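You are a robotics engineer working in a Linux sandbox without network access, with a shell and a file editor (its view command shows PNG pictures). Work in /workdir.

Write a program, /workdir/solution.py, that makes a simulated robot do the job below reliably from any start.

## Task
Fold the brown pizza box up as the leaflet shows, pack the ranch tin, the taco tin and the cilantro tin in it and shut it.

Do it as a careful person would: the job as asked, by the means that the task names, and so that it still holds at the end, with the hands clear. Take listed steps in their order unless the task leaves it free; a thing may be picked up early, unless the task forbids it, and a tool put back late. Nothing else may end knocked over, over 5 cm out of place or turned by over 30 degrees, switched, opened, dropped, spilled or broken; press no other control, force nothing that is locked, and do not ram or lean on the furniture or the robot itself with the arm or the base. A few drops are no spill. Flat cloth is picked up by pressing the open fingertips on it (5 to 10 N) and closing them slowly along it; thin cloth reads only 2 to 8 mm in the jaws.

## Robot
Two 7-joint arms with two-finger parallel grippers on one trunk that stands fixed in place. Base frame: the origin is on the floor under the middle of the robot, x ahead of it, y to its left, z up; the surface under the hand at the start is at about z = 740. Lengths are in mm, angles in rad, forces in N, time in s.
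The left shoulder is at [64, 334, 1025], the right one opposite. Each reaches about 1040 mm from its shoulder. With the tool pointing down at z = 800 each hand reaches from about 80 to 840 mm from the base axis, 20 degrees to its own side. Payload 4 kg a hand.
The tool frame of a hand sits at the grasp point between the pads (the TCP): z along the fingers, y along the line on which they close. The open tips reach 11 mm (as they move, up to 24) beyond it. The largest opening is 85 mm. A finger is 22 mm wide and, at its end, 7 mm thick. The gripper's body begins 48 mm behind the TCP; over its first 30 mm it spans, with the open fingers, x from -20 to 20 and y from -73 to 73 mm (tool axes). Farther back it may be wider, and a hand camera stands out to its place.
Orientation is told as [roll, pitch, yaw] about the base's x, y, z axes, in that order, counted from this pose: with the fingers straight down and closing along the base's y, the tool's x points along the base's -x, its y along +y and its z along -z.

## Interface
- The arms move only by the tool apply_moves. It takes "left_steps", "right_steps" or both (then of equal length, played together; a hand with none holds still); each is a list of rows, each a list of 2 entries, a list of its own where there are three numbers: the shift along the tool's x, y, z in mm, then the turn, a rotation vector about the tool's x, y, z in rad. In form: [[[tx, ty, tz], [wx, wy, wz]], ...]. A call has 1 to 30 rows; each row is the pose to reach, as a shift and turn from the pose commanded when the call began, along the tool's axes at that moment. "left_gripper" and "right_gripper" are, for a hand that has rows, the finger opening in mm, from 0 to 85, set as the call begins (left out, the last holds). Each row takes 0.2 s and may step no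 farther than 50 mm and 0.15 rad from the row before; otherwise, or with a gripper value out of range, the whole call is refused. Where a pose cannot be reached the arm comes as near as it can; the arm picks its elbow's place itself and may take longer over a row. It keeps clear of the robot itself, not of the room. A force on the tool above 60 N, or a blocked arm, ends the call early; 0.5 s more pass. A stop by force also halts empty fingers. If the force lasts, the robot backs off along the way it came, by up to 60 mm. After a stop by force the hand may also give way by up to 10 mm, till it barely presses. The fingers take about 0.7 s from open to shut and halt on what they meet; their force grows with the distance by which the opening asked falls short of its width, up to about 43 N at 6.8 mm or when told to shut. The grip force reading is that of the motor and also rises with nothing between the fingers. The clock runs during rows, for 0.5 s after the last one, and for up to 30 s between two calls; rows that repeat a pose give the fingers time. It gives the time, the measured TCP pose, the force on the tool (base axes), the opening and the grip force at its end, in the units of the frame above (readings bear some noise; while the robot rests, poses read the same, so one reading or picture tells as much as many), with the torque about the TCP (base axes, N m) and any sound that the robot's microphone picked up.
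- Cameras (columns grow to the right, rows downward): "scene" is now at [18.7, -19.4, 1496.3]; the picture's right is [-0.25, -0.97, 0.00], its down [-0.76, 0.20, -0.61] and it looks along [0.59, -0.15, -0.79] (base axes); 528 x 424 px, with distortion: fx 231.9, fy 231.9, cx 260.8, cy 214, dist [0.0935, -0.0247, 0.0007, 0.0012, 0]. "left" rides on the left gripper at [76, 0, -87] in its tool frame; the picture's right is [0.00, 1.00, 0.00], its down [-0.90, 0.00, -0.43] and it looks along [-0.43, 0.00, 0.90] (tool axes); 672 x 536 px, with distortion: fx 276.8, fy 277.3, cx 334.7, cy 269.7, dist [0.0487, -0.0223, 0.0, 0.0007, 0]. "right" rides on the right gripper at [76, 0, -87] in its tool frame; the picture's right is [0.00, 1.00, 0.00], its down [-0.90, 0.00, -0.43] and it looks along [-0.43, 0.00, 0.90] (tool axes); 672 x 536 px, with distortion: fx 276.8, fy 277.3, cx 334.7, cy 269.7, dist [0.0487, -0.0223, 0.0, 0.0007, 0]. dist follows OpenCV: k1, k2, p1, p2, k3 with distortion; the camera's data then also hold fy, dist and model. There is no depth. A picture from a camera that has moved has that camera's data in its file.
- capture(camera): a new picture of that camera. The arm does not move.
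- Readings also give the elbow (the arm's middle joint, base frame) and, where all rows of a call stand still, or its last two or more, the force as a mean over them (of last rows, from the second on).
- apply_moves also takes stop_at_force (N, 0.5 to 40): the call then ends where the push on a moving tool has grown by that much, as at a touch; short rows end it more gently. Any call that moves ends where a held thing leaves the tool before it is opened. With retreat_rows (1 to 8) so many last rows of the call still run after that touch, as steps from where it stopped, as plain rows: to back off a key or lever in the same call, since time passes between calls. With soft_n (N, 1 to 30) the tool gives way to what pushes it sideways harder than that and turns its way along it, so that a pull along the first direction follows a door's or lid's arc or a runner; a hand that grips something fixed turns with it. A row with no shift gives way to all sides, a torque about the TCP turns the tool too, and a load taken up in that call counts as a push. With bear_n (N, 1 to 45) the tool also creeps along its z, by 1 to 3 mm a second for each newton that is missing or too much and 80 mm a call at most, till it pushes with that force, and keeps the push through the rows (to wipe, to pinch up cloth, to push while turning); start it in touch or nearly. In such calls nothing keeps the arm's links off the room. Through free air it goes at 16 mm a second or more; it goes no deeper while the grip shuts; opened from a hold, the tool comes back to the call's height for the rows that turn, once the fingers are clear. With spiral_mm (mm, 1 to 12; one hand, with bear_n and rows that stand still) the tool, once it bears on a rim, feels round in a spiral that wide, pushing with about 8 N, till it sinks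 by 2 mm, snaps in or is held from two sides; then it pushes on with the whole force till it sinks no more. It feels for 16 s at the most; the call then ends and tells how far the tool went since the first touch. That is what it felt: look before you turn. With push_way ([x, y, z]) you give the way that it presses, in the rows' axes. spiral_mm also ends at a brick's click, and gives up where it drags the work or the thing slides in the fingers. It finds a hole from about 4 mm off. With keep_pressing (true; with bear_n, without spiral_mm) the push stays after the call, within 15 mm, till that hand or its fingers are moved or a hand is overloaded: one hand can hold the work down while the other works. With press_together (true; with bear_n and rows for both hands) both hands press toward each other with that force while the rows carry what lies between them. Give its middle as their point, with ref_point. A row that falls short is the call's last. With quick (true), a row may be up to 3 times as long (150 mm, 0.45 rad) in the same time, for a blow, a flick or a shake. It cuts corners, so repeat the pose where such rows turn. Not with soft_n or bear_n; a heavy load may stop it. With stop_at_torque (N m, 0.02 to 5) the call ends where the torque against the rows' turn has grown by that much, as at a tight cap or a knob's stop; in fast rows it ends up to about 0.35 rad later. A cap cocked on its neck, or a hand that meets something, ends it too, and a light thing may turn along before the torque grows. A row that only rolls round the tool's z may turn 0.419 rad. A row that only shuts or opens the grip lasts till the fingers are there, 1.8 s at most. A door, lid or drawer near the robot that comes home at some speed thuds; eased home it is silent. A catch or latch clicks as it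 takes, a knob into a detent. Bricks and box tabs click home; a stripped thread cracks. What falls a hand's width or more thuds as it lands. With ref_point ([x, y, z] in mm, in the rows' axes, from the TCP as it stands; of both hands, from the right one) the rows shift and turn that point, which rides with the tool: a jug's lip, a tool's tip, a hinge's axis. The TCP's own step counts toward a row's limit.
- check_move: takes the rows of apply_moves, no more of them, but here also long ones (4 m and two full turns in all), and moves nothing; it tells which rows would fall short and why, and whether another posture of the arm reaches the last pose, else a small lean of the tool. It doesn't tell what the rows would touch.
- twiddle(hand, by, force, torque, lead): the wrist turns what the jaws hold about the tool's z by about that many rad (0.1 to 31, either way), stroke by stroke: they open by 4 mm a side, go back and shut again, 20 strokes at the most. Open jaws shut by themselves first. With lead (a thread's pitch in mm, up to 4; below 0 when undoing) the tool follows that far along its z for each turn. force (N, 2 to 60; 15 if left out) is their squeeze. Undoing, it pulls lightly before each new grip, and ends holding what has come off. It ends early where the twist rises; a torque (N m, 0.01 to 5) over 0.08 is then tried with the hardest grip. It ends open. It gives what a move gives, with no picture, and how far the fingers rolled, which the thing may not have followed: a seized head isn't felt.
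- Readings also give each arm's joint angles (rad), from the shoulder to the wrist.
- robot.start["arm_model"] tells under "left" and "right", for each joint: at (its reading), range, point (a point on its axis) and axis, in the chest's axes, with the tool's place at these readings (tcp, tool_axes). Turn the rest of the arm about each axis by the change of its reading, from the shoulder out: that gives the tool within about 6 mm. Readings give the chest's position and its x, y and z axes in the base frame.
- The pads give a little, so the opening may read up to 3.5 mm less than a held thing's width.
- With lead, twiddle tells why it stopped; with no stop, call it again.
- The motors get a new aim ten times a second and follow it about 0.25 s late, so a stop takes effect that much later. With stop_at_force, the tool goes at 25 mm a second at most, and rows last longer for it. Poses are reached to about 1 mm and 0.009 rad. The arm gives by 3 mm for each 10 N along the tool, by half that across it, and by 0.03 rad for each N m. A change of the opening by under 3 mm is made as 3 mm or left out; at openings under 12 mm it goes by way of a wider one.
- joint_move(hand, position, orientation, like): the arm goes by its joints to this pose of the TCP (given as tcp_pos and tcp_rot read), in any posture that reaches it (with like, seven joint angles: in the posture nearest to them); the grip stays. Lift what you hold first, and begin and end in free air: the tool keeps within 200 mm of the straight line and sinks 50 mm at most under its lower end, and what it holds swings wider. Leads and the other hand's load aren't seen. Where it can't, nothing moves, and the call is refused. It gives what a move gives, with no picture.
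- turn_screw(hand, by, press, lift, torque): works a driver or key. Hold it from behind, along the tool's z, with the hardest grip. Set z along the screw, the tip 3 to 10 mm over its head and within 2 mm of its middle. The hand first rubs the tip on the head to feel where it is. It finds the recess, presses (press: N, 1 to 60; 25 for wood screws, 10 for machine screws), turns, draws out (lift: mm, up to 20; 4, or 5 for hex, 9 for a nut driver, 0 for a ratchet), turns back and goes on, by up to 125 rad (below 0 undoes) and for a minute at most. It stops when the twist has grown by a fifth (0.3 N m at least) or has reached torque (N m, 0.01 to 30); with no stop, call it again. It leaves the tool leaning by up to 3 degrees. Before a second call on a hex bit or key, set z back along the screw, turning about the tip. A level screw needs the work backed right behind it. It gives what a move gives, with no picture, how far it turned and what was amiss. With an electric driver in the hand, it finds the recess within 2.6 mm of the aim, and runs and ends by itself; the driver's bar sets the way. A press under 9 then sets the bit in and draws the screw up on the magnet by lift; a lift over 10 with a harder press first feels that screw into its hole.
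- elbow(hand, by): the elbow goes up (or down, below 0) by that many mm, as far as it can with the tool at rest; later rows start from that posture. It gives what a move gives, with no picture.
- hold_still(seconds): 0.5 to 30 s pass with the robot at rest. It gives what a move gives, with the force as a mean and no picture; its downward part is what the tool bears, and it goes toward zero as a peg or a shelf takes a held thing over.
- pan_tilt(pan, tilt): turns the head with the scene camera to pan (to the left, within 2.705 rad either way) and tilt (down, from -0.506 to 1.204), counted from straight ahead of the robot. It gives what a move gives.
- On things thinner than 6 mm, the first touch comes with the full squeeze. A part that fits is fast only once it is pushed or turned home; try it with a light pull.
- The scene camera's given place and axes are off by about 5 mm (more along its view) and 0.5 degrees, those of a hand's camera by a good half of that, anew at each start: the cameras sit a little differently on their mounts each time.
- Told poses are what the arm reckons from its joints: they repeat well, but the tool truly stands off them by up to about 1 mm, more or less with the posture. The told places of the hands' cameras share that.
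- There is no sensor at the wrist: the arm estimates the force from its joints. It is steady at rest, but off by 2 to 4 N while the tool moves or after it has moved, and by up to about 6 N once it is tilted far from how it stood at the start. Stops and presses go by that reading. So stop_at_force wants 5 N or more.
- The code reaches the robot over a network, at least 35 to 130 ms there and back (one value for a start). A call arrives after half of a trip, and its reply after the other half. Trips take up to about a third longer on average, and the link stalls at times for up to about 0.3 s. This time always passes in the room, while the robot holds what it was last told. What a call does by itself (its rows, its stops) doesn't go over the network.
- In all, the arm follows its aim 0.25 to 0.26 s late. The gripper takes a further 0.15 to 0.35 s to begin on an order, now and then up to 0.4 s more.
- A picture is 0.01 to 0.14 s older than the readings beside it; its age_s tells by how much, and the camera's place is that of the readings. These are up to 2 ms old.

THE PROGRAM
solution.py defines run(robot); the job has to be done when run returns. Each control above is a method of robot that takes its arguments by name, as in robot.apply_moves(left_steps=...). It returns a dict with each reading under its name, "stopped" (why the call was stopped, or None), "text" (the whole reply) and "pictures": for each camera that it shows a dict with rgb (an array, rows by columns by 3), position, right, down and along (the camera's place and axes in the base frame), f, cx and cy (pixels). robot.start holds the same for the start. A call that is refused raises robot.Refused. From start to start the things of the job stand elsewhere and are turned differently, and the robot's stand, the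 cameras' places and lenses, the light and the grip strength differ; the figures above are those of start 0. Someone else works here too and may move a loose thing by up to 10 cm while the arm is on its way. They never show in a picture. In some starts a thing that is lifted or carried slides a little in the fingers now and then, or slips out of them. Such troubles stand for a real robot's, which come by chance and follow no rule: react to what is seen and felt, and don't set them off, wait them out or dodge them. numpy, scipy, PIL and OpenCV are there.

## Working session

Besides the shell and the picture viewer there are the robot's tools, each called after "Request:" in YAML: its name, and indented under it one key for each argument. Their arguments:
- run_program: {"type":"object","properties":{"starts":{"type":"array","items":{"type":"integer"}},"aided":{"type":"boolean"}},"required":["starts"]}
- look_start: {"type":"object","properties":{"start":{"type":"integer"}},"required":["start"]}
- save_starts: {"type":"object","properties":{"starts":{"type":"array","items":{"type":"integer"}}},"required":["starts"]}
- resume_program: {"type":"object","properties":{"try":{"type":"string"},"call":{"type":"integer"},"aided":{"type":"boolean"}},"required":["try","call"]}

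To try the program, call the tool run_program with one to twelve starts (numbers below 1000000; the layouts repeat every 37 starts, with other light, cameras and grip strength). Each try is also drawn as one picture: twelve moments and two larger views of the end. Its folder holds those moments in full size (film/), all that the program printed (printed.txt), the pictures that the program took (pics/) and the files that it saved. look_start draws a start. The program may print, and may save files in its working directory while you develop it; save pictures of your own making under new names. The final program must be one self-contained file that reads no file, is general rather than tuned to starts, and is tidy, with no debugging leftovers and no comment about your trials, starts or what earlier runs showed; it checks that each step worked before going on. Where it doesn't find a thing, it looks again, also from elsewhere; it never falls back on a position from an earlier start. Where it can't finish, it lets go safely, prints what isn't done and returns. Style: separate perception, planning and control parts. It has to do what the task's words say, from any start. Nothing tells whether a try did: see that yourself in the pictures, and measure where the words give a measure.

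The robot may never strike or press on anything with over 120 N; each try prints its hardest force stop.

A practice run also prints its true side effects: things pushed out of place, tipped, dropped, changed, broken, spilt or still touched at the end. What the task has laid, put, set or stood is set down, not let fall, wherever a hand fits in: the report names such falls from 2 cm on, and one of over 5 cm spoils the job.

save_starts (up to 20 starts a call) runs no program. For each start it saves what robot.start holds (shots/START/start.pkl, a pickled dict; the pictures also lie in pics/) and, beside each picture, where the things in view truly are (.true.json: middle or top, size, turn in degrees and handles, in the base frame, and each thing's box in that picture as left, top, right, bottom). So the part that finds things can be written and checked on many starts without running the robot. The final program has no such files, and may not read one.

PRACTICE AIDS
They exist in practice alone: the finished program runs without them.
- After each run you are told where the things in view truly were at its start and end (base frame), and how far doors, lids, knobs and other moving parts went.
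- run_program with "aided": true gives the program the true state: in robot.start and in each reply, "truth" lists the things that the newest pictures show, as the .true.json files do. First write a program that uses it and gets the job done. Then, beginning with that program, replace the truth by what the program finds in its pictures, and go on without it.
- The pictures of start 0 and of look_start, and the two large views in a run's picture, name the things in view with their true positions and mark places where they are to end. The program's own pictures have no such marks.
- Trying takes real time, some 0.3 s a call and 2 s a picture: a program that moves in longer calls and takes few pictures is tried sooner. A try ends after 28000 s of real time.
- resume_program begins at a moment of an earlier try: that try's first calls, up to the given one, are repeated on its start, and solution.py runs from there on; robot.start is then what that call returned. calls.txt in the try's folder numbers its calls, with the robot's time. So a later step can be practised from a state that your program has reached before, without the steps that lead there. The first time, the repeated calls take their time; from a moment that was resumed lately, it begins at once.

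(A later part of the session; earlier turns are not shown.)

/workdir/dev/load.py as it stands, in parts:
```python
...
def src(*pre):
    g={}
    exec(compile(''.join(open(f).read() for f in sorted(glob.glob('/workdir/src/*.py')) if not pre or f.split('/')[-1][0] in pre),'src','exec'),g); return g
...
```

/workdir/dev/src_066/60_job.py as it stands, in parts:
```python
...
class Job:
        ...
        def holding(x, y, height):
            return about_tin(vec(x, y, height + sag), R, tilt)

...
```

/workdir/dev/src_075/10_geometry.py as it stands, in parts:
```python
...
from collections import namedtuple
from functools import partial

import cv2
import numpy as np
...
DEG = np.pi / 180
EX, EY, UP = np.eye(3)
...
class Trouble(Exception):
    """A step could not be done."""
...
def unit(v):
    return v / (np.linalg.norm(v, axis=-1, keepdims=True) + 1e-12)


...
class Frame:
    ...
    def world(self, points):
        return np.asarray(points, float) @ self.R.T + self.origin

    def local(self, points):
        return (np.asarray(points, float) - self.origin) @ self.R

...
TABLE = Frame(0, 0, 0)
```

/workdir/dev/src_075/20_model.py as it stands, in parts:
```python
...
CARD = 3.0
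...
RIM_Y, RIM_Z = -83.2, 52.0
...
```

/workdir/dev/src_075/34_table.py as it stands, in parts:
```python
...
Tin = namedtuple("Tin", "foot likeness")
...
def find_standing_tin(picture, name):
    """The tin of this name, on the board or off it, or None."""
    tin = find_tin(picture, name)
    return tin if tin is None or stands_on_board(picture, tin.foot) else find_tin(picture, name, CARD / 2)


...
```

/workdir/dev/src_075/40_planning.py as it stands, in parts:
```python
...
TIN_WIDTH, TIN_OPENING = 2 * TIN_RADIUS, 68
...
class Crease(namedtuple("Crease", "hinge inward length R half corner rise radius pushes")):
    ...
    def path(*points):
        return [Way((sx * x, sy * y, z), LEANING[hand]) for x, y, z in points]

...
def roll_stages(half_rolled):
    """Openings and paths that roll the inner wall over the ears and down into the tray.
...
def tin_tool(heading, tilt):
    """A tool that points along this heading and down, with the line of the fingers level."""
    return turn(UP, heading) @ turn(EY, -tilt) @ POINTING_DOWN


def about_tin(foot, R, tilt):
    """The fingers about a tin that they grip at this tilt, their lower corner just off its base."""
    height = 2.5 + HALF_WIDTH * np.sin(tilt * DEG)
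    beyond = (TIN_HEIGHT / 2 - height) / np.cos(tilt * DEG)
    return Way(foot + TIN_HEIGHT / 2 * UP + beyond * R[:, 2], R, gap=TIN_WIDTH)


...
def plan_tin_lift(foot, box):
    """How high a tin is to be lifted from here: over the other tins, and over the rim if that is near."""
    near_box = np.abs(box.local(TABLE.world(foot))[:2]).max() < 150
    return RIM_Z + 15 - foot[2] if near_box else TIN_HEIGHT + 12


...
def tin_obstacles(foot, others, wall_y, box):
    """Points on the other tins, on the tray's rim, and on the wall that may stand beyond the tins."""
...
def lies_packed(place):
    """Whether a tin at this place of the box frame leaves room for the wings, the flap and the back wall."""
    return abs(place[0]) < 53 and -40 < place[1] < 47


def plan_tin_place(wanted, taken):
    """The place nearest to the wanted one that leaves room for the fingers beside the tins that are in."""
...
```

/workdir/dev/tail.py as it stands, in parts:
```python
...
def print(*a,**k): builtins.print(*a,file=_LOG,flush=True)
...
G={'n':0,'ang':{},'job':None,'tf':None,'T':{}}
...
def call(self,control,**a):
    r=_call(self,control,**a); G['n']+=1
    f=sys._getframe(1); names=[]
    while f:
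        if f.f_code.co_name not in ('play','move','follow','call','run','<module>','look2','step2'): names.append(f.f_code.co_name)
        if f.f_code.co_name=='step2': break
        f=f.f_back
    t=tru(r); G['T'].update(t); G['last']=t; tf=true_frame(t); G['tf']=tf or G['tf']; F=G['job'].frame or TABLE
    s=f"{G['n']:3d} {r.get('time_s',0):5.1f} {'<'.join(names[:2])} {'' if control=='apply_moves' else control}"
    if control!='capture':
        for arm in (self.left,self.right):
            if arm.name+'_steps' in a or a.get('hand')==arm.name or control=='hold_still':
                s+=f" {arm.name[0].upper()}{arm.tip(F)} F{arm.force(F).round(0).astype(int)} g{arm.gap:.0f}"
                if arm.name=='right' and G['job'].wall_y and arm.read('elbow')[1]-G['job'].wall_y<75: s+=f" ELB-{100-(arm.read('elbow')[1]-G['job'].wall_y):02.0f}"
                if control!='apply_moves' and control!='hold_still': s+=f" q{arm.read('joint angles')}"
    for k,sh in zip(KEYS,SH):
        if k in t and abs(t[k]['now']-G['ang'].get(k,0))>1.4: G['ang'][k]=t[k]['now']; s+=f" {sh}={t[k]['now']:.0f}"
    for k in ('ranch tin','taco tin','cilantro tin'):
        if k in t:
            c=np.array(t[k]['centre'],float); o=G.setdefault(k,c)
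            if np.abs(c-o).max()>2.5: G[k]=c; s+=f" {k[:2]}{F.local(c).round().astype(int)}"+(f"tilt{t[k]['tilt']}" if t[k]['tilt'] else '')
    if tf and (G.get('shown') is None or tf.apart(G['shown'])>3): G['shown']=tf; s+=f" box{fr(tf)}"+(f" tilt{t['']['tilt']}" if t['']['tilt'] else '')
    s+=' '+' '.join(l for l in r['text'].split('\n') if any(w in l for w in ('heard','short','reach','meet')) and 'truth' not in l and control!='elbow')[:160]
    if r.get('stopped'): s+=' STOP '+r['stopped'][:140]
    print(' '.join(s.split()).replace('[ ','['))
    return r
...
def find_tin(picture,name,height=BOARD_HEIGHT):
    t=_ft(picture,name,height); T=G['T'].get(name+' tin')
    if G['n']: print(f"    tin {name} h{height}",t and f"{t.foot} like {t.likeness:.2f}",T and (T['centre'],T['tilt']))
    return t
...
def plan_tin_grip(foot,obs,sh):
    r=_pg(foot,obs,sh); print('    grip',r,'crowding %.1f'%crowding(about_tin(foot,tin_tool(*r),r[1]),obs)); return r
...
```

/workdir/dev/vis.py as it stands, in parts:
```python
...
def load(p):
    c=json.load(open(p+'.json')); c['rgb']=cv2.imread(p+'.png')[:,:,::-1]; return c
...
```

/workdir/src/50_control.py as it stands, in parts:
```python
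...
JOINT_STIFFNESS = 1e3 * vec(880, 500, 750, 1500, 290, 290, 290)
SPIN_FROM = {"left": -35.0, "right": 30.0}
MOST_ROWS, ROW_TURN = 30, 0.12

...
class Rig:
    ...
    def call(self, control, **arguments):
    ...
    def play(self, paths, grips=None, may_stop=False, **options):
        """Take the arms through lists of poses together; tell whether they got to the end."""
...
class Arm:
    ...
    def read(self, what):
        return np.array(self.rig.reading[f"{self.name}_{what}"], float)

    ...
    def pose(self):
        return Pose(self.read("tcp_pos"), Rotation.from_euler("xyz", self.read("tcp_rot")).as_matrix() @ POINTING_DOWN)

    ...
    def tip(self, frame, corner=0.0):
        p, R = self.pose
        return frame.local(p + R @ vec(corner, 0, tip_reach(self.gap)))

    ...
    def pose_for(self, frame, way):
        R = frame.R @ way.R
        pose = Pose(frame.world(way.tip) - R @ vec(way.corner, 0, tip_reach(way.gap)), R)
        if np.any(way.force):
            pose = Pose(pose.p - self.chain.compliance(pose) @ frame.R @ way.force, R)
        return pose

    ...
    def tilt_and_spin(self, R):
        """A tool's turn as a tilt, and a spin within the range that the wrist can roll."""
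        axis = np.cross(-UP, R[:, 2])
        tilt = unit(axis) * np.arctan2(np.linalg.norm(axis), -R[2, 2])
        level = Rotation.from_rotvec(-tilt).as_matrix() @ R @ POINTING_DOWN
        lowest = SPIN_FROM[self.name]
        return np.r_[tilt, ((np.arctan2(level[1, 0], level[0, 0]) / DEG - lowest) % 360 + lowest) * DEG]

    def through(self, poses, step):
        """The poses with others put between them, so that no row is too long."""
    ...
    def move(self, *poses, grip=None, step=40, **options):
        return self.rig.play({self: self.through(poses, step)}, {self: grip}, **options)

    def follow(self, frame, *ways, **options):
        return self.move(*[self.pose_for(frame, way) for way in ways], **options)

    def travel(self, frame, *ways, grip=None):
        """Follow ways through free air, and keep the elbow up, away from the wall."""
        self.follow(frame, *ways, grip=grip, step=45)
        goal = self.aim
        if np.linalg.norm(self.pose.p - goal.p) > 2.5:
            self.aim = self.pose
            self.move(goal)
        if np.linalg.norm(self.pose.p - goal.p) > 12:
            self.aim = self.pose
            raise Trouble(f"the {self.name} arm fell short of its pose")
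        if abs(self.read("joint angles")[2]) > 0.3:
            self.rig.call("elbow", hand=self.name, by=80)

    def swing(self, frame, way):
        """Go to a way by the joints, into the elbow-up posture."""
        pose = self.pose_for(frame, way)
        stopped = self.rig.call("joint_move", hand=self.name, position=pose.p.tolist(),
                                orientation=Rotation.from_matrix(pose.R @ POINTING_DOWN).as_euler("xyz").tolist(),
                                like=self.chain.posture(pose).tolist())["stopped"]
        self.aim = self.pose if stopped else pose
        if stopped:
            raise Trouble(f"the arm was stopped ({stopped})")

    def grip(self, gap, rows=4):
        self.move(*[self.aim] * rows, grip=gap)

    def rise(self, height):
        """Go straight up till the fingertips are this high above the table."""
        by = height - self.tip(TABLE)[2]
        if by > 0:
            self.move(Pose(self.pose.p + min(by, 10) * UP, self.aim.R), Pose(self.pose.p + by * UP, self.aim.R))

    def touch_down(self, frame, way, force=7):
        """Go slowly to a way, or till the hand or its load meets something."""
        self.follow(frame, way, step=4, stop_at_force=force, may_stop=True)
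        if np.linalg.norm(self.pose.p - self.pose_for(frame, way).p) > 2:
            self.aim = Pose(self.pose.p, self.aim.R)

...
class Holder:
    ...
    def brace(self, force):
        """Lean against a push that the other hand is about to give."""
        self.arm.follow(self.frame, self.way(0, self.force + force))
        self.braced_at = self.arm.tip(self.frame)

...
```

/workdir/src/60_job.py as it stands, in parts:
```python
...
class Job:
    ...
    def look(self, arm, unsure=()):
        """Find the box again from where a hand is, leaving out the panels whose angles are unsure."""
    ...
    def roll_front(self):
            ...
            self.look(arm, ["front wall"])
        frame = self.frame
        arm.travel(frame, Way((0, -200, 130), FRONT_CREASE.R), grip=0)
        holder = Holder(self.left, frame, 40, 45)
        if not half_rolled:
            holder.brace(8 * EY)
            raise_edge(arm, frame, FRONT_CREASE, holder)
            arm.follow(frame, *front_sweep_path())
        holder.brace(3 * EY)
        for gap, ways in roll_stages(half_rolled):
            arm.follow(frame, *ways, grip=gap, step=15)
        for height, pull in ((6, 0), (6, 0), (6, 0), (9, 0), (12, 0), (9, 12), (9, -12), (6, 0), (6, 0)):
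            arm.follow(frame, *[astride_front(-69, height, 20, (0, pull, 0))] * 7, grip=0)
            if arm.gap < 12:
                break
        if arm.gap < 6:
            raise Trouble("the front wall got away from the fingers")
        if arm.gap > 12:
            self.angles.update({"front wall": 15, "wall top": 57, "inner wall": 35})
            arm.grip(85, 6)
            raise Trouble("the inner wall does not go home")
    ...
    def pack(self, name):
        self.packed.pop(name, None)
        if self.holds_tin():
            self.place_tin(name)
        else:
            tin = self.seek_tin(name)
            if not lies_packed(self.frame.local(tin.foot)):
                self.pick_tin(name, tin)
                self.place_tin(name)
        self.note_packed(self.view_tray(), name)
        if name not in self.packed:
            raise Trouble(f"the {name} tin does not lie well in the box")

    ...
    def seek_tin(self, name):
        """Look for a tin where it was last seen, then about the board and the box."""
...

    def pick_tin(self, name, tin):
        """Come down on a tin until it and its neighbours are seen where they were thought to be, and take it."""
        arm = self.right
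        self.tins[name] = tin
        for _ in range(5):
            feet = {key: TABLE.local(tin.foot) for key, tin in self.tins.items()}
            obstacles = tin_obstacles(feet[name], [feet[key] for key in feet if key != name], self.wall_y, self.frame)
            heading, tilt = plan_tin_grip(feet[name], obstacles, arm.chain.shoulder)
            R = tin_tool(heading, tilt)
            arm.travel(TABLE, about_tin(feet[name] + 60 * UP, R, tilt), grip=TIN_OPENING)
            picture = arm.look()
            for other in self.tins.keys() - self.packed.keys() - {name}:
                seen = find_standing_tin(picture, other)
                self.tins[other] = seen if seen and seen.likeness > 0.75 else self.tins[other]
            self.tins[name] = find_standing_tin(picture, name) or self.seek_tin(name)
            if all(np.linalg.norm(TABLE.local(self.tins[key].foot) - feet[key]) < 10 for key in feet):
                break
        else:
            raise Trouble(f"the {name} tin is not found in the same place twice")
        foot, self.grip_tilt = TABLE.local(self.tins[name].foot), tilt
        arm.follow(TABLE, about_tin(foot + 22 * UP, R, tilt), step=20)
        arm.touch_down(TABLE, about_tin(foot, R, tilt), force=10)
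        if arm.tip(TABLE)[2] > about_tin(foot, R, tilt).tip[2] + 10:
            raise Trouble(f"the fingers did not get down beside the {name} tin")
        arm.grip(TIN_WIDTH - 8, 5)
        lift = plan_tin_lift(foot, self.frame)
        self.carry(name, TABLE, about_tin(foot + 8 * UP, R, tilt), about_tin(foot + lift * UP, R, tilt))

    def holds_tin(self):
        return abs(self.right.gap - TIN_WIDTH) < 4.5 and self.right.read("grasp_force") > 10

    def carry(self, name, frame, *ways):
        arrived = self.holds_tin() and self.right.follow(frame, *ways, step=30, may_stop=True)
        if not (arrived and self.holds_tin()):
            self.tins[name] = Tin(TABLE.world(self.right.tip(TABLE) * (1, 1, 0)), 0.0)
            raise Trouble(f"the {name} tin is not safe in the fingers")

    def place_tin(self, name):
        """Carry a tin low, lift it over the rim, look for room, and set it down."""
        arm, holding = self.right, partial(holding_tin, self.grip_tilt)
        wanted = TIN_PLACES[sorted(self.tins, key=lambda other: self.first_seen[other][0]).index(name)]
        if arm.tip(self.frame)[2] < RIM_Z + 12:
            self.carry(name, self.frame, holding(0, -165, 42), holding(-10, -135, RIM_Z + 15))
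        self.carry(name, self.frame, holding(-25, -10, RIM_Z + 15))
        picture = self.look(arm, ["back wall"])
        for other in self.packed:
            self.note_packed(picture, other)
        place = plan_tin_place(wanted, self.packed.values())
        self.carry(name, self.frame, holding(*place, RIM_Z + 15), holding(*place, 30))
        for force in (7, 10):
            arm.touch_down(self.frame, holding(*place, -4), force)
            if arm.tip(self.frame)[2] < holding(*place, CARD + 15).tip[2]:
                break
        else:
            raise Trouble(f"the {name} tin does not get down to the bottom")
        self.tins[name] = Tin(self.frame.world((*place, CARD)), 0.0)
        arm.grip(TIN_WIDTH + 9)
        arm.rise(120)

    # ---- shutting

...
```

View /workdir/runs/076_start3/film.png

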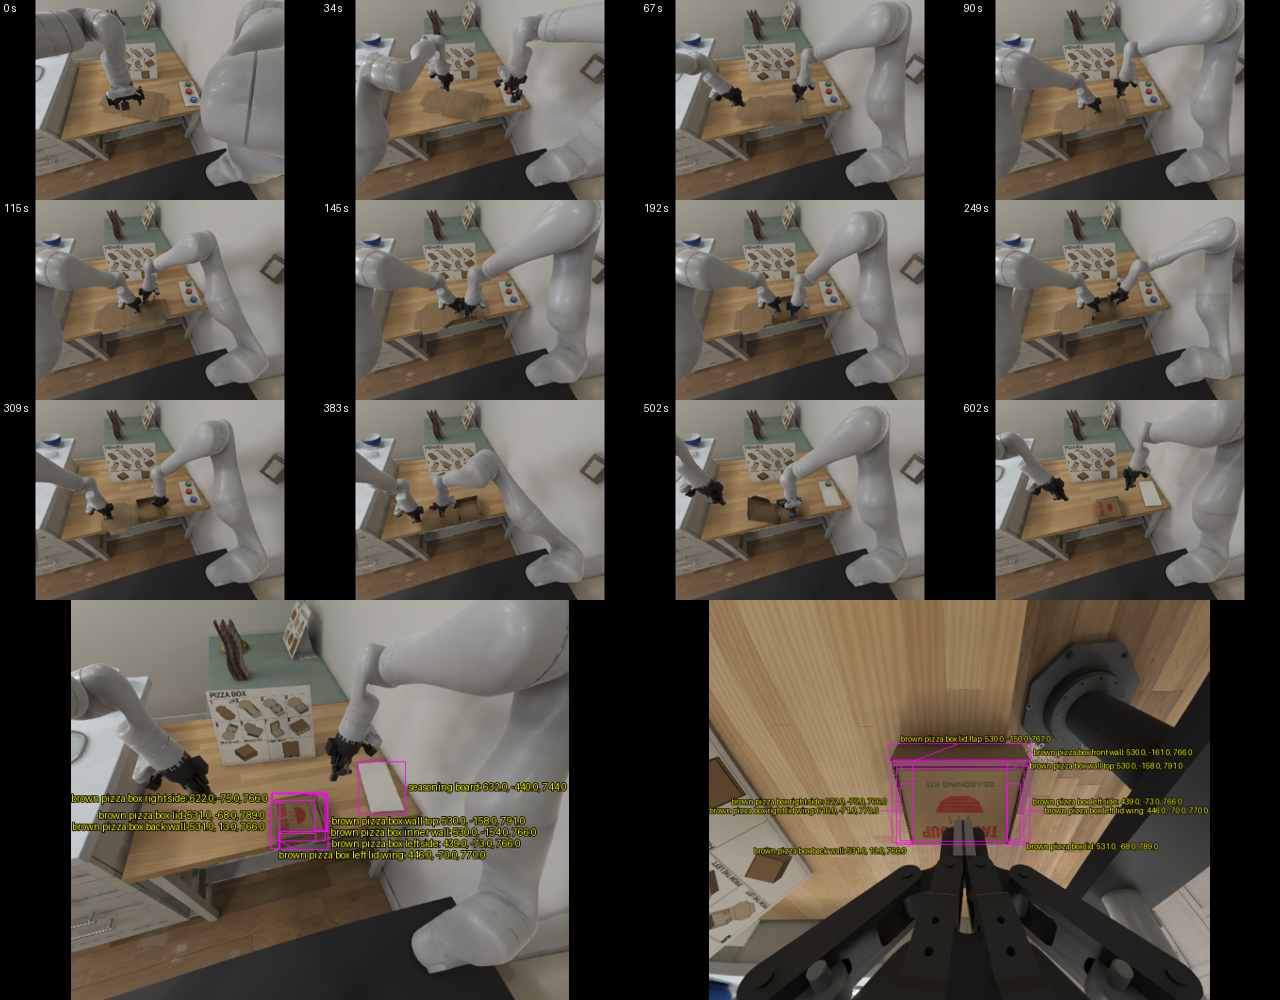

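```bash
cd /workdir && grep -n "== 11" -A34 runs/076_start16/log.txt | cut -c1-260; echo; grep -n "== 11" -A40 runs/076_start5/log.txt | cut -c1-220; python3 -c "
import json;t=json.load(open('dev/tables.json'));print(t['16'],t['12'],t['3'],t['2'])"; grep -o '"wall_y": [-0-9.]*' runs/076_start16/state_11*.json
```

```text
286:== 11 packing the ranch tin call 218
287-219 453.6 rise<seek_tin R[0.5 -83.1 100. ] F[0 -1 1] g36
288-220 459.1 travel<seek_tin R[168. -267.3 164.4] F[0 -1 0] g68 ELB-44 box(495.4,-75.6,0.0)
289-221 460.8 travel<seek_tin R[169.3 -265.2 165.8] F[0 -3 0] g68 ELB-26 STOP stopped in row 1 (right hand): the arm was blocked (upper arm on something outside); the commanded pose is now the measured one
290-Trouble with packing the ranch tin: the arm was stopped (stopped in row 1 (right hand): the arm was blocked (upper arm on something outside); the commanded pose is now the measured one).
291:== 11 packing the ranch tin call 221
292-222 461.6 travel<seek_tin R[166.6 -275.2 157.8] F[-1 -2 0] g68 ELB-32
293-223 463.3 travel<seek_tin elbow R[166.5 -276. 157.1] F[-1 -2 0] g68 q[-0.1 0.7 -0.1 1.3 0.2 1. 2.5]
294-224 0.0 look<seek_tin capture
295-    tin ranch h8.0 [ 664.3 -413.9  748. ] like 0.97 ([664.0, -414.0, 758.0], 0)
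296-    grip (-60, 10) crowding 0.0
297-225 465.4 travel<pick_tin R[166.5 -339.6 76.6] F[0 -2 2] g68
298-226 0.0 look<pick_tin capture
299-    tin taco h8.0 [ 734.4 -354.8  748. ] like 0.94 ([734.0, -356.0, 758.0], 0)
300-    tin cilantro h8.0 [ 816.2 -327.5  748. ] like 0.76 ([820.0, -326.0, 758.0], 0)
301-    tin ranch h8.0 [ 664.  -413.8  748. ] like 0.98 ([664.0, -414.0, 758.0], 0)
302-227 466.6 pick_tin<pack R[165.9 -339.3 37.8] F[1 -2 0] g68
303-228 469.3 touch_down<pick_tin R[165.4 -339.1 16.7] F[1 -3 0] g68
304-229 471.3 grip<pick_tin R[165.7 -339.7 13.1] F[1 -3 0] g52
305-230 472.3 carry<pick_tin R[165.9 -340. 45. ] F[0 -1 1] g52 ra[166 -340 50]
306-231 475.6 carry<place_tin R[-8.9 -134.4 72.1] F[0 -1 0] g52 ra[-9 -134 77]
307-232 477.2 carry<place_tin R[-23.8 -10.4 71.6] F[0 -1 1] g52 ra[-24 -10 76]
308-233 0.0 look<look capture
309-    fit (492.8,-75.5,0.4) err(-2.3,0.4,0.0) q0.66 s30
310-234 478.7 carry<place_tin R[-43. -17.5 34.8] F[-1 -1 2] g52 ra[-43 -17 40]
311-235 481.3 touch_down<place_tin R[-42.4 -17.2 8.6] F[-1 -3 1] g52 ra[-42 -17 13] STOP stopped in row 9 (right hand): the force on the tool changed by as much as was asked; the commanded pose now lies on the row's line, as far
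312-236 483.2 grip<place_tin R[-42.7 -17.2 10.6] F[0 -3 0] g61
313-237 484.8 rise<place_tin R[-42.7 -17.4 119.7] F[0 -2 -1] g61
314-238 491.4 travel<view_tray R[-11.7 -18.9 127.1] F[-3 1 0] g0
315-239 494.4 travel<view_tray R[0.1 -19.7 132.7] F[0 -1 1] g0
316-240 496.0 travel<view_tray elbow R[-0.2 -19.5 132.9] F[-1 -1 1] g0 q[0.6 0.5 0.4 1.7 -0.6 0.9 -1.5]
317-241 0.0 look<look capture
318-    fit (493.8,-76.6,0.2) err(-1.3,-0.7,-0.1) q0.77 s54
319-    tin ranch h3.0 [449.4 -90.5 743. ] like 0.90 ([451.0, -93.0, 753.0], 0)
320-== 12 packing the taco tin call 241
321-242 502.9 travel<seek_tin R[172.3 -216.4 152.9] F[-2 -1 0] g68
322-243 505.4 travel<seek_tin R[223.6 -275.3 156.6] F[0 -2 -1] g68
323-244 506.6 travel<seek_tin elbow R[223.6 -275.1 157. ] F[0 -2 -2] g68 q[-0.1 0.9 -0.3 1. 0.4 1.2 2.4]
324-245 0.0 look<seek_tin capture
325-    tin taco h8.0 [ 734.6 -355.3  748. ] like 0.94 ([734.0, -356.0, 758.0], 0)

272:== 11 packing the ranch tin call 204
273-205 430.1 travel<seek_tin R[140.3 -299.2 157.6] F[1 0 -1] g68
274-206 431.6 travel<seek_tin elbow R[140.3 -299.3 158. ] F[0 0 0] g68 q[-0.2 0.8 -0.3 1. 0.4 1.2 2.5]
275-207 0.0 look<seek_tin capture
276-    tin ranch h8.0 [ 779.7 -383.9  748. ] like 0.97 ([778.0, -385.0, 758.0], 0)
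277-    grip (-50, 10) crowding 0.0
278-208 433.2 travel<pick_tin R[201.6 -304. 77.1] F[1 1 -1] g68
279-209 0.0 look<pick_tin capture
280-    tin taco h8.0 [ 715.7 -450.2  748. ] like 0.94 ([715.0, -451.0, 758.0], 0)
281-    tin cilantro h8.0 [ 640.3 -486.2  748. ] like 0.68 ([633.0, -491.0, 758.0], 0)
282-    tin ranch h8.0 [ 779.6 -384.1  748. ] like 0.98 ([778.0, -385.0, 758.0], 0)
283-210 434.3 pick_tin<pack R[201.8 -304.4 38.7] F[0 -1 1] g68 ra[184 -330 18]
284-211 436.2 touch_down<pick_tin R[202.4 -304.3 30.1] F[0 0 0] g68 STOP stopped in row 6 (right hand): the force on the tool changed by as much as was asked; the commanded pose now lies on the row's line, as far
285-Trouble with packing the ranch tin: the fingers did not get down beside the ranch tin.
286-212 437.6 rise<let_go R[201.7 -303.7 130.1] F[1 0 0] g68
287:== 11 packing the ranch tin call 212
288-213 439.1 travel<seek_tin R[141.7 -304.9 157.3] F[2 0 0] g68
289-214 440.4 travel<seek_tin elbow R[142.1 -305. 157.2] F[1 0 0] g68 q[-0.1 0.8 -0.2 1. 0.2 1.1 2.5]
290-215 0.0 look<seek_tin capture
291-    tin ranch h8.0 [ 763.8 -409.7  748. ] like 0.96 ([762.0, -410.0, 758.0], 0)
292-    grip (0, 10) crowding 0.0
293-216 442.6 travel<pick_tin R[187.9 -330.9 76.4] F[1 0 1] g68
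294-217 443.4 travel<pick_tin elbow R[187.6 -330.2 76. ] F[1 0 0] g68 q[-0.3 1.1 -0.4 0.9 0.4 1.1 3.1]
295-218 0.0 look<pick_tin capture
296-    tin taco h8.0 [ 716.6 -449.9  748. ] like 0.95 ([715.0, -451.0, 758.0], 0)
297-    tin cilantro h8.0 None ([633.0, -491.0, 758.0], 0)
298-    tin ranch h8.0 [ 764.1 -408.9  748. ] like 0.96 ([762.0, -410.0, 758.0], 0)
299-219 444.6 pick_tin<pack R[187.3 -329.5 37.4] F[1 0 0] g68
300-220 446.4 touch_down<pick_tin R[187.5 -329.8 16. ] F[0 0 0] g68
301-221 448.4 grip<pick_tin R[188.1 -329.7 12.2] F[0 0 1] g52
302-222 449.4 carry<pick_tin R[188. -329.8 44.6] F[2 -1 -2] g52 ra[184 -330 50]
303-223 452.2 carry<place_tin R[-9.7 -136.6 71. ] F[-1 0 -2] g52 ra[-13 -137 77]
304-224 454.0 carry<place_tin R[-24.7 -11.2 70.6] F[2 0 -1] g52 ra[-28 -12 76]
305-225 0.0 look<look capture
306-    fit (579.2,-76.9,-1.0) err(-1.1,1.4,0.3) q0.65 s25
307-226 455.7 carry<place_tin R[45.1 -19.4 33. ] F[0 0 0] g52 ra[41 -20 39]
308-227 458.3 touch_down<place_tin R[44.8 -19.2 7.2] F[2 1 0] g52 ra[41 -20 13] STOP stopped in row 9 (right hand): the force on the tool changed by as much as was asked; the commanded pose now lies on the row's line, as
309-228 460.3 grip<place_tin R[44.5 -19.2 9.2] F[2 1 -1] g61
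310-229 461.7 rise<place_tin R[44.6 -19.8 119.8] F[1 0 0] g61
311-230 468.3 travel<view_tray R[12.7 -19.5 127.3] F[1 0 -1] g0
312-231 471.3 travel<view_tray R[0.7 -19.6 132. ] F[2 0 0] g0
313-232 473.2 travel<view_tray elbow R[0.2 -20. 133. ] F[1 -1 -1] g0 q[0.3 0.7 0. 1.4 -0.3 1. -1.7]
314-233 0.0 look<look capture
315-    fit (581.0,-77.9,-1.6) err(0.7,0.4,-0.3) q0.81 s56
316-    tin ranch h3.0 [622.3 -94.1 743. ] like 0.88 ([620.0, -98.0, 753.0], 0)
317-== 12 packing the taco tin call 233
318-234 479.9 travel<seek_tin R[109.8 -270.6 152.8] F[2 0 -1] g68
319-235 482.3 travel<seek_tin R[143.6 -345.5 156.5] F[1 1 -1] g68
320-236 484.5 travel<seek_tin elbow R[143.8 -345.5 156.8] F[1 1 1] g68 q[-0.1 0.8 -0. 1. 0.1 1.1 2.7]
321-237 0.0 look<seek_tin capture
322-    tin taco h8.0 [ 716.8 -450.6  748. ] like 0.93 ([715.0, -451.0, 758.0], 0)
323-    grip (-60, 10) crowding 0.0
324-238 487.5 travel<pick_tin R[145.2 -369.7 76.7] F[1 0 -1] g68
325-239 0.0 look<pick_tin capture
326-    tin cilantro h8.0 [ 633.7 -490.2  748. ] like 0.97 ([633.0, -491.0, 758.0], 0)
327-    tin taco h8.0 [ 716.4 -450.4  748. ] like 0.95 ([715.0, -451.0, 758.0], 0)
[-0.004363323129985824, 419.0, -483.0, 565.0] [0.0, 409.0, -502.0, 542.0] [-0.004363323129985824, 463.0, -555.0, 506.0] [-0.013089969389957472, 399.0, -473.0, 572.0]
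runs/076_start16/state_11_218.json:"wall_y": -480.8723850361771
runs/076_start16/state_11_221.json:"wall_y": -480.8723850361771
```

```bash
cd /workdir && grep "^==" runs/076_start8/log.txt | tr '\n' ' '; echo; grep "^==" runs/076_start12/log.txt | tr '\n' ' '; echo; grep -c elbow runs/076_start*/calls.txt; grep -n "ELB-[34]" runs/076_start{12,3,16}/log.txt | cut -c1-170
```

```text
== 0 finding the blank call 0 == 1 lining up the cameras call 0 == 2 laying the blank out call 26 == 3 folding the sides call 53 == 4 folding the back ears call 90 == 5 folding the front ears call 107 == 6 rolling the front wall call 126 == 7 locking the front wall call 152 == 8 raising the back wall call 157 == 9 folding the wings and the flap call 180 == 10 raising the lid call 228 == 11 packing the ranch tin call 248 == 12 packing the taco tin call 268 == 13 packing the cilantro tin call 289 == 14 checking the tins call 310 == 15 shutting the lid call 313 
== 0 finding the blank call 0 == 1 lining up the cameras call 0 == 2 laying the blank out call 21 == 3 folding the sides call 38 == 4 folding the back ears call 74 == 5 folding the front ears call 88 == 6 rolling the front wall call 104 == 7 locking the front wall call 128 == 8 raising the back wall call 131 == 9 folding the wings and the flap call 151 == 10 raising the lid call 191 == 11 packing the ranch tin call 207 == 12 packing the taco tin call 228 == 13 packing the cilantro tin call 249 == 14 checking the tins call 270 == 15 shutting the lid call 272 
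runs/076_start0/calls.txt:18
runs/076_start12/calls.txt:13
runs/076_start16/calls.txt:12
runs/076_start3/calls.txt:14
runs/076_start5/calls.txt:16
runs/076_start8/calls.txt:43
runs/076_start12/log.txt:158:116 235.7 roll_front R[0.3 -81. 67.3] F[-1 -4 2] g52 ELB-32 fw=91 top=29 in=13
runs/076_start12/log.txt:266:209 432.2 travel<seek_tin R[21. -228.7 156.3] F[-1 -1 -1] g68 ELB-49
runs/076_start12/log.txt:296:230 474.0 travel<seek_tin R[104.6 -242.3 157. ] F[0 -2 -1] g68 ELB-35
runs/076_start3/log.txt:301:218 441.9 travel<seek_tin R[10.3 -324.5 157.6] F[1 2 -3] g68 ELB-48
runs/076_start16/log.txt:288:220 459.1 travel<seek_tin R[168. -267.3 164.4] F[0 -1 0] g68 ELB-44 box(495.4,-75.6,0.0)
runs/076_start16/log.txt:292:222 461.6 travel<seek_tin R[166.6 -275.2 157.8] F[-1 -2 0] g68 ELB-32
```

```bash
cd /workdir && grep "elbow" runs/076_start8/log.txt | cut -c1-150 | head -44; grep "elbow" runs/076_start0/log.txt | cut -c1-150;  head -5 runs/076_start8/calls.txt | cut -c1-200; ls runs/076_start8
```

```text
2 7.3 travel<calibrate elbow R[-96.8 -226.6 293.1] F[2 1 1] g85 q[-2.2 -0.3 -2.1 1.7 -0.2 1.3 -3. ]
8 33.9 travel<calibrate elbow L[-70. 60.2 129.8] F[1 0 -2] g0 q[1.1 0.4 0.4 1.9 -0.2 0.9 -1.1]
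11 39.0 travel<calibrate elbow L[0.1 99.8 129.8] F[-1 0 0] g0 q[0.9 0.4 0.3 1.9 -0.2 0.9 -2.5]
19 54.8 travel<calibrate elbow R[0.3 10.2 130. ] F[2 1 1] g0 q[1.1 0.6 0.5 1.6 -0.3 1. -1.6]
26 62.6 travel<calibrate elbow R[0. -99.4 132.8] F[1 3 1] g0 q[0.4 0.5 0.1 1.7 -0.4 1. -1.2]
35 74.7 travel<lay_out elbow L[0.1 249.1 103.2] F[-1 0 1] g0 q[-0.8 1. -1.5 2.1 -2.2 -1. 0.4]
43 84.6 travel<lay_out elbow L[-0.3 249. 103. ] F[0 0 1] g0 q[-0.8 0.8 -1.2 2. -2.5 -0.8 0.8]
51 94.2 travel<lay_out elbow L[0.1 249.2 102.8] F[0 1 1] g0 q[-0.5 0.5 -0.7 2. -3. -0.7 1.4]
92 160.1 travel<fold_back_ears elbow L[-0.1 119.2 113.3] F[0 1 2] g0 q[-0.2 0.6 -0.7 1.9 -2.9 -0.6 0.9]
104 187.4 travel<fold_back_ears elbow R[0. -98.7 122.5] F[-1 2 1] g0 q[0.6 0.4 0.3 1.9 -0.5 0.8 -1.4]
106 189.9 travel<fold_back_ears elbow L[0.3 69. 93.2] F[0 -1 0] g0 q[0.1 0.6 -0.6 1.9 -3. -0.6 0.9]
109 192.1 travel<fold_front_ears elbow R[0.3 -98.3 122.7] F[-1 1 2] g0 q[0.6 0.4 0.3 1.9 -0.5 0.8 -1.4]
118 212.6 travel<fold_front_ears elbow R[109.4 -109.1 102.8] F[-2 1 1] g0 q[0.4 0.7 0.3 1.6 -0.6 0.9 -1.4]
124 230.3 travel<fold_front_ears elbow L[0.2 139. 133.2] F[-1 0 1] g0 q[-0.2 0.5 -0.7 1.9 -3.1 -0.7 1.1]
128 234.4 travel<roll_front elbow R[-0.2 -199. 129.6] F[-1 2 1] g0 q[0.6 0.4 0.5 1.9 -0.3 0.9 -1.6]
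150 280.0 travel<roll_front elbow L[-1. 228.2 132.3] F[0 0 1] g0 q[-0.6 0.5 -0.9 2. -2.9 -0.8 1.2]
155 290.0 travel<view_tray elbow R[1.3 -19.3 132.6] F[0 0 0] g0 q[0.6 0.4 0.3 1.9 -0.5 0.8 -1.5]
159 295.5 travel<view_tray elbow R[1.7 -19.5 133. ] F[-1 -1 1] g0 q[0.6 0.4 0.3 1.9 -0.5 0.8 -1.5]
166 308.0 travel<swing_lid_up elbow L[-0.7 359.3 24.4] F[-1 1 1] g0 q[-0.2 0.6 -0.3 2.1 -3. -0.5 1.4] box(439.1,-75.4,-0.3)
174 326.6 travel<swing_lid_up elbow L[-1.3 198.9 214.8] F[0 0 1] g0 q[-0.1 0.4 -0.7 1.7 -2.9 -1.1 0.9]
179 336.3 travel<raise_back elbow L[-0.9 228.5 142.4] F[0 0 0] g0 q[-0.3 0.5 -0.7 1.9 -3. -0.8 1.1]
182 341.0 travel<fold_lid_edges elbow L[-0.8 207.7 142.3] F[0 1 0] g0 q[-0.2 0.5 -0.7 1.9 -3.1 -0.8 1.1]
185 343.7 travel<fold_lid_edges elbow L[-1. 328.7 122.2] F[-1 0 2] g0 q[-0.6 0.5 -0.8 2. -3. -0.8 1.3]
187 349.7 travel<fold_lid_edges elbow R[1.3 204.8 132.5] F[1 1 1] g0 q[1. 0.7 0.3 1.4 -0.5 0.9 -2. ]
192 356.1 travel<fold_lid_edges elbow L[131.3 308.6 112.4] F[-1 0 -1] g0 q[-0.3 0.7 -0.6 1.5 -3. -0.9 1.3]
203 382.0 travel<fold_lid_edges elbow L[-133.2 309.7 112.5] F[0 0 2] g0 q[-0.8 0.4 -1. 2.4 -3.1 -0.5 1.3]
213 406.1 travel<fold_lid_edges elbow L[-0.2 319.6 109.9] F[1 0 0] g0 q[-0.1 0.5 -0.5 1.9 -2.8 -0.8 1. ]
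222 425.5 travel<fold_lid_edges elbow L[0.1 329.9 123.2] F[-1 0 2] g0 q[-0.6 0.5 -0.8 2. -3. -0.8 1.3]
225 430.9 travel<fold_lid_edges elbow R[1.7 -49. 133. ] F[-1 2 1] g0 q[0.5 0.4 0.3 1.9 -0.5 0.8 -1.4]
227 433.6 travel<fold_lid_edges elbow L[0.2 209.7 143.1] F[-1 -1 1] g0 q[-0.2 0.5 -0.7 1.9 -3. -0.8 1.1]
230 435.5 travel<view_tray elbow R[1.4 -18.9 133.1] F[-1 0 1] g0 q[0.6 0.4 0.3 1.9 -0.5 0.8 -1.5]
237 447.6 travel<swing_lid_up elbow L[0.1 360.8 25. ] F[-1 0 1] g0 q[-0.1 0.6 -0.3 2.1 -3. -0.5 1.4]
244 464.1 travel<swing_lid_up elbow L[0.1 200.8 215.2] F[-1 0 0] g0 q[-0.1 0.4 -0.7 1.7 -2.9 -1.1 0.9]
247 467.6 travel<raise_lid elbow L[0.4 360.3 200.1] F[-1 -1 1] g0 q[-0.5 0.3 -0.7 1.8 -3. -1. 1.3]
250 476.0 travel<seek_tin elbow R[-7.5 -241.6 157.6] F[1 2 1] g68 q[-0.3 0.2 -0.5 2.1 0.4 0.7 2.2]
267 506.0 travel<view_tray elbow R[0.1 -19.5 132.8] F[0 2 2] g0 q[0.6 0.4 0.4 1.9 -0.6 0.8 -1.5]
271 516.7 travel<seek_tin elbow R[79.3 -264.7 157.1] F[2 1 1] g68 q[0. 0.4 -0. 1.9 0.1 0.7 2.5]
288 547.2 travel<view_tray elbow R[0.3 -18.8 132.8] F[1 2 3] g0 q[0.8 0.4 0.5 1.9 -0.6 0.8 -1.4]
292 557.1 travel<seek_tin elbow R[153.4 -262.8 157.6] F[0 2 1] g68 q[-0.2 0.5 -0.3 1.6 0.3 0.9 2.3]
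309 587.2 travel<view_tray elbow R[-0.3 -18.9 132.6] F[1 2 1] g0 q[0.6 0.4 0.3 1.9 -0.5 0.8 -1.5]
312 588.9 travel<view_tray elbow R[-0.7 -18.8 132.8] F[0 2 1] g0 q[0.6 0.4 0.3 1.9 -0.5 0.8 -1.5]
334 617.2 travel<shut elbow L[-1. 240. 202.8] F[0 1 1] g0 q[-0.5 0.5 -1. 1.8 -3. -1. 1.1]
338 621.2 travel<shut elbow R[-0.7 -118.1 203.4] F[0 2 0] g0 q[0.4 0.2 0.4 1.9 -0.4 1. -1.4]
2 5.1 travel<calibrate elbow R[-177.8 -61.5 293.8] F[-1 -1 0] g85 q[1.1 0.2 1.1 1.7 -0.2 1.3 -3.1]
8 31.7 travel<calibrate elbow L[-70.2 60. 130.1] F[-2 -1 0] g0 q[0.9 0.8 0.1 1.2 -0.1 1.2 -1.3]
11 36.4 travel<calibrate elbow L[0.3 99.6 130.4] F[-2 -1 0] g0 q[0.9 0.7 0.4 1.3 -0.3 1.2 -2.5]
19 49.8 travel<calibrate elbow R[0.2 10. 130.3] F[1 1 1] g0 q[0.7 0.7 0.4 1.4 -0.3 1.1 -1.3]
31 63.7 travel<lay_out elbow R[-0.1 -101.5 102.4] F[1 1 -1] g0 q[0.4 0.6 0.3 1.7 -0.6 1. -1.2]
39 72.9 travel<lay_out elbow R[-0.3 -102.1 102.7] F[-1 0 -1] g0 q[0.5 0.6 0.4 1.8 -0.6 0.9 -1.3]
42 74.8 travel<fold_sides elbow R[-0. -109.5 132.1] F[-1 -1 0] g0 q[0.5 0.5 0.4 1.7 -0.6 0.9 -1.4]
48 82.2 travel<fold_side elbow R[129.6 -99.6 113.3] F[-1 0 0] g0 q[0.3 0.8 0.2 1.2 -0.5 1.1 -1.5]
111 211.7 travel<roll_front elbow R[0.3 -199.6 130.2] F[0 0 0] g0 q[0.5 0.5 0.4 1.8 -0.3 0.9 -1.5]
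164 324.6 travel<fold_lid_edges elbow R[-0.5 205.5 132.6] F[2 0 -1] g0 q[0.9 0.8 0.3 1.2 -0.5 1. -2. ]
179 356.2 travel<fold_lid_edges elbow L[-132.7 308.9 112.2] F[0 -1 0] g0 q[-0.2 0.3 -0.3 2.2 -0.3 0.6 -1.4]
218 443.1 travel<seek_tin elbow R[85.2 -309.5 157.5] F[2 0 0] g68 q[-0.2 0.5 -0.1 1.6 0.2 0.8 2.5]
235 474.4 travel<view_tray elbow R[0.2 -19.5 132.8] F[1 -1 1] g0 q[0.6 0.6 0.5 1.7 -0.6 0.9 -1.5]
239 484.8 travel<seek_tin elbow R[179.4 -303.9 157.9] F[1 2 -1] g68 q[-0.2 0.7 -0.2 1.3 0.3 1. 2.5]
256 517.9 travel<view_tray elbow R[-0.6 -18.7 131.5] F[1 0 1] g0 q[0.5 0.5 0.3 1.7 -0.5 0.9 -1.6]
260 528.8 travel<seek_tin elbow R[227.7 -302.8 156.6] F[2 1 -2] g69 q[-0.1 0.8 -0.2 1. 0.2 1.1 2.5]
277 563.1 travel<view_tray elbow R[-0.6 -19.4 132. ] F[-1 -1 -1] g0 q[0.5 0.5 0.3 1.7 -0.5 0.9 -1.6]
304 596.7 travel<shut elbow R[0.9 -119.9 202.4] F[1 0 0] g0 q[0.3 0.4 0.3 1.7 -0.4 1.1 -1.4]
1 5.3 s apply_moves
2 7.3 s elbow
3 20.8 s joint_move
4 27.2 s joint_move
5 28.6 s apply_moves
calls.txt
film
film.png
fits.jsonl
log.txt
pics
printed.txt
solution.py
state_0_0.json
state_10_228.json
state_11_248.json
state_12_268.json
state_13_289.json
state_14_310.json
state_15_313.json
state_1_0.json
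state_2_26.json
state_3_53.json
state_4_90.json
state_5_107.json
state_6_126.json
state_7_152.json
state_8_157.json
state_9_180.json
```

```bash
cd /workdir && python3 - <<'E'
import sys; sys.path.insert(0,'dev')
from load import *
g=src()
st=pickle.load(open('shots/0/start.pkl','rb'))
for h in ('left','right'):
    c=g['Chain'](st,h); print(h,[(c.R.T@(p-c.tcp)).round() for p in c.points[4:]],c.points[:4].round(),st[h+'_elbow'])
E
python3 - <<'E'
p='/workdir/src/50_control.py'; s=open(p).read()
old=s[s.index('    def travel(self, frame'):s.index('    def swing(self')]
new='''    def travel(self, frame, *ways, grip=None):
        """Follow ways through free air. A spin swings the elbow out, so a long one is made in parts."""
        rows = self.through([self.pose_for(frame, way) for way in ways], 45)
        spins = np.abs(np.diff([self.tilt_and_spin(pose.R)[3] for pose in [self.aim] + rows])).cumsum()
        for _, part in groupby(zip(spins // MOST_SPIN, rows), key=lambda entry: entry[0]):
            self.rig.play({self: [pose for _, pose in part]}, {self: grip})
            self.raise_elbow()
        goal = self.aim
        if np.linalg.norm(self.pose.p - goal.p) > 2.5:
            self.aim = self.pose
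            self.move(goal)
        if np.linalg.norm(self.pose.p - goal.p) > 12:
            self.aim = self.pose
            raise Trouble(f"the {self.name} arm fell short of its pose")

    def elbow_offset(self):
        """How far the elbow is from the upright plane through the shoulder and the wrist."""
        p, R = self.pose
        sideways = unit(np.cross(UP, p - WRIST_BACK * R[:, 2] - self.chain.shoulder))
        return (self.read("elbow") - self.chain.shoulder) @ sideways

    def raise_elbow(self):
        """Keep the elbow up, where it is clear of a wall beside the table."""
        if abs(self.elbow_offset()) > 35:
            self.rig.call("elbow", hand=self.name, by=80)

'''
s=s.replace(old,new)
s=s.replace("MOST_ROWS, ROW_TURN = 30, 0.12","MOST_ROWS, ROW_TURN, MOST_SPIN = 30, 0.12, 62 * DEG")
open(p,'w').write(s)
p='/workdir/src/10_geometry.py'; s=open(p).read()
s=s.replace("from functools import partial\n","from functools import partial\nfrom itertools import groupby\n")
open(p,'w').write(s)
p='/workdir/dev/tail.py'; s=open(p).read()
old=s[s.index("                if arm.name=='right' and G['job'].wall_y"):s.index("                if control!='apply_moves' and control!='hold_still'")]
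new='''                if abs(arm.elbow_offset())>35 or control=='elbow': s+=f" eo{arm.elbow_offset():.0f}"
                if arm.name=='right' and arm.read('elbow')[1]<-350: s+=f" ELB{arm.read('elbow')[1]:.0f}"
'''
s=s.replace(old,new); open(p,'w').write(s)
E
```

```text
left [array([  71.,   73., -340.]), array([  -0.,    0., -310.]), array([   0.,    0., -142.])] [[  60.  330.  896.]
 [  64.  334. 1025.]
 [ 121.  284. 1221.]
 [ 170.  225. 1417.]] [170.2, 224.9, 1416.9]
right [array([  76.,   61., -351.]), array([   0.,   -0., -310.]), array([   0.,   -0., -142.])] [[  60. -330.  896.]
 [  62. -335. 1025.]
 [ 121. -322. 1226.]
 [ 182. -298. 1426.]] [182.0, -297.8, 1426.1]
```

```bash
cd /workdir && python3 - <<'E'
p='/workdir/src/50_control.py'; s=open(p).read()
s=s.replace('SPIN_FROM = {','WRIST_BACK = 310.0\nSPIN_FROM = {')
open(p,'w').write(s)
p='/workdir/src/60_job.py'; s=open(p).read()
old=s[s.index('    def pick_tin(self'):s.index('    def holds_tin(self')]
new='''    def approach_tin(self, name):
        """Come down over a tin; give the grip, or None if it or a neighbour is not where it was thought to be."""
        arm, feet = self.right, {key: TABLE.local(tin.foot) for key, tin in self.tins.items()}
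        obstacles = tin_obstacles(feet[name], [feet[key] for key in feet if key != name], self.wall_y, self.frame)
        heading, tilt = plan_tin_grip(feet[name], obstacles, arm.chain.shoulder)
        for height in (60, 24):
            arm.travel(TABLE, about_tin(feet[name] + height * UP, tin_tool(heading, tilt), tilt), grip=TIN_OPENING)
            picture = arm.look()
            for other in self.tins.keys() - self.packed.keys() - {name}:
                seen = find_standing_tin(picture, other)
                self.tins[other] = seen if seen and seen.likeness > 0.8 else self.tins[other]
            self.tins[name] = find_standing_tin(picture, name) or self.seek_tin(name)
            if any(np.linalg.norm(TABLE.local(self.tins[key].foot) - feet[key]) > 10 for key in feet):
                arm.rise(70)
                return None
        return heading, tilt

    def pick_tin(self, name):
        for _ in range(5):
            if grip := self.approach_tin(name):
                break
        else:
            raise Trouble(f"the {name} tin is not found in the same place twice")
        arm, foot, self.grip_tilt = self.right, TABLE.local(self.tins[name].foot), grip[1]

        def above(height):
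            return about_tin(foot + height * UP, tin_tool(*grip), self.grip_tilt)

        arm.follow(TABLE, above(22))
        arm.touch_down(TABLE, above(0), force=10)
        if arm.tip(TABLE)[2] > above(10).tip[2]:
            raise Trouble(f"the fingers did not get down beside the {name} tin")
        arm.grip(TIN_WIDTH - 8, 5)
        self.carry(name, TABLE, above(8), above(plan_tin_lift(foot, self.frame)))

'''
s=s.replace(old,new)
s=s.replace('''            tin = self.seek_tin(name)
            if not lies_packed(self.frame.local(tin.foot)):
                self.pick_tin(name, tin)
''','''            self.tins[name] = self.seek_tin(name)
            if not lies_packed(self.frame.local(self.tins[name].foot)):
                self.pick_tin(name)
''')
old=s[s.index('        place = plan_tin_place(wanted'):s.index('        self.tins[name] = Tin(self.frame.world((*place')]
new='''        place = plan_tin_place(wanted, self.packed.values())
        foot = arm.tip(self.frame) - holding(0, 0, 0).tip
        held = find_tin(picture, name, foot[2])
        slid = self.frame.local(held.foot) - foot if held and held.likeness > 0.6 else np.zeros(3)
        x, y = place - np.clip(slid[:2], -15, 15)
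        self.carry(name, self.frame, holding(x, y, RIM_Z + 15), holding(x, y, 30))
        for force in (7, 10):
            arm.touch_down(self.frame, holding(x, y, -4), force)
            if arm.tip(self.frame)[2] < holding(x, y, CARD + 15).tip[2]:
                break
        else:
            raise Trouble(f"the {name} tin does not get down to the bottom")
'''
s=s.replace(old,new)
# roll: spin to the rolling pose in free air
old='''        holder.brace(3 * EY)
        for gap, ways in roll_stages(half_rolled):
'''
new='''        holder.brace(3 * EY)
        stages = roll_stages(half_rolled)
        arm.travel(frame, stages[0][1][0], grip=stages[0][0])
        for gap, ways in stages:
'''
assert old in s; s=s.replace(old,new)
open(p,'w').write(s)
E
sed -i 's/grep -o "ELB-\[0-9\]\*"/grep -o "ELB-[0-9]*"/' S2; sed -i 's/grep -v "held thing left/grep -v "back wall=3.*MISM\\|held thing left/' S2; ./build dev; grep -n "== 6" -A22 runs/076_start12/log.txt | cut -c1-200
```

```text
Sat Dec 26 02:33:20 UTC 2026
146:== 6 rolling the front wall call 104
147-105 207.2 travel<roll_front R[-0.9 -200.8 129.3] F[-1 -2 -2] g0
148-106 208.1 travel<roll_front elbow R[-0.7 -200.4 128.6] F[-2 -1 -2] g0 q[0.6 0.5 0.4 1.8 -0.3 0.9 -1.6]
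149-107 210.9 __init__<roll_front L[-0.3 29.7 5. ] F[3 -8 40] g0
150-108 211.7 brace<__init__ L[-0.3 29.6 5. ] F[4 -4 36] g0
151-109 212.6 brace<roll_front L[-0.3 29.6 4.9] F[3 4 36] g0
152-110 214.8 raise_edge<roll_front R[-0.9 -202.3 0.1] F[-2 -8 4] g0
153-111 216.8 push_along<raise_edge R[-0.8 -202.3 0.1] F[-3 -13 5] g0
154-112 221.0 push_along<raise_edge R[-1. -187.1 45.8] F[-1 -11 1] g0 fw=10 top=21 in=14
155-113 223.2 raise_edge<roll_front R[-1.2 -215.4 9.2] F[-2 -3 1] g0 fw=-0 top=4 in=-1
156-114 228.9 roll_front R[-0.5 -176.1 66. ] F[-1 -2 0] g0 fw=44 top=7 in=1 box(492.3,7.9,-0.8)
157-115 229.8 brace<roll_front L[-0.9 32.1 5.1] F[1 3 36] g0
158-116 235.7 roll_front R[0.3 -81. 67.3] F[-1 -4 2] g52 ELB-32 fw=91 top=29 in=13
159-117 237.2 roll_front R[0.1 -65.6 35.4] F[-2 -2 5] g52 top=94 in=11
160-118 238.6 roll_front R[0.6 -66.8 29.5] F[-3 -3 7] g44 top=99 in=24
161-119 240.7 roll_front R[0.2 -70. 23.6] F[-1 -2 2] g35 Nfe=92 Ffe=93 in=37 STOP stopped in row 4 (right hand): the held thing left the tool; the commanded pose is now the measured one
162-120 241.5 roll_front L[-1.7 32.3 4.8] F[0 6 39] g0 R[0.1 -72. 21.6] F[-1 0 4] g34 in=40
163-121 242.9 roll_front R[1.1 -74.4 8.2] F[-1 1 6] g27 in=58
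164-122 244.9 roll_front R[1.1 -80.1 8.7] F[-1 -1 4] g16 Nfe=90 Ffe=90 fw=89 top=74 in=97
165-123 246.9 roll_front R[1.1 -83.4 8.6] F[-2 -6 8] g10 top=71 in=109
166-124 248.2 roll_front R[1. -83.5 8.6] F[0 2 1] g10
167-125 249.8 release<roll_front L[-0.9 28.8 90.6] F[0 -1 0] g0 box(492.9,5.1,-1.6)
168-126 251.4 travel<roll_front L[-1.4 229. 134. ] F[-1 0 0] g0
```

```bash
cd /workdir && ./build dev 11 14 runs/076_start16/state_11_218.json
```

```text
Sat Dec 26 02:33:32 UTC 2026
```

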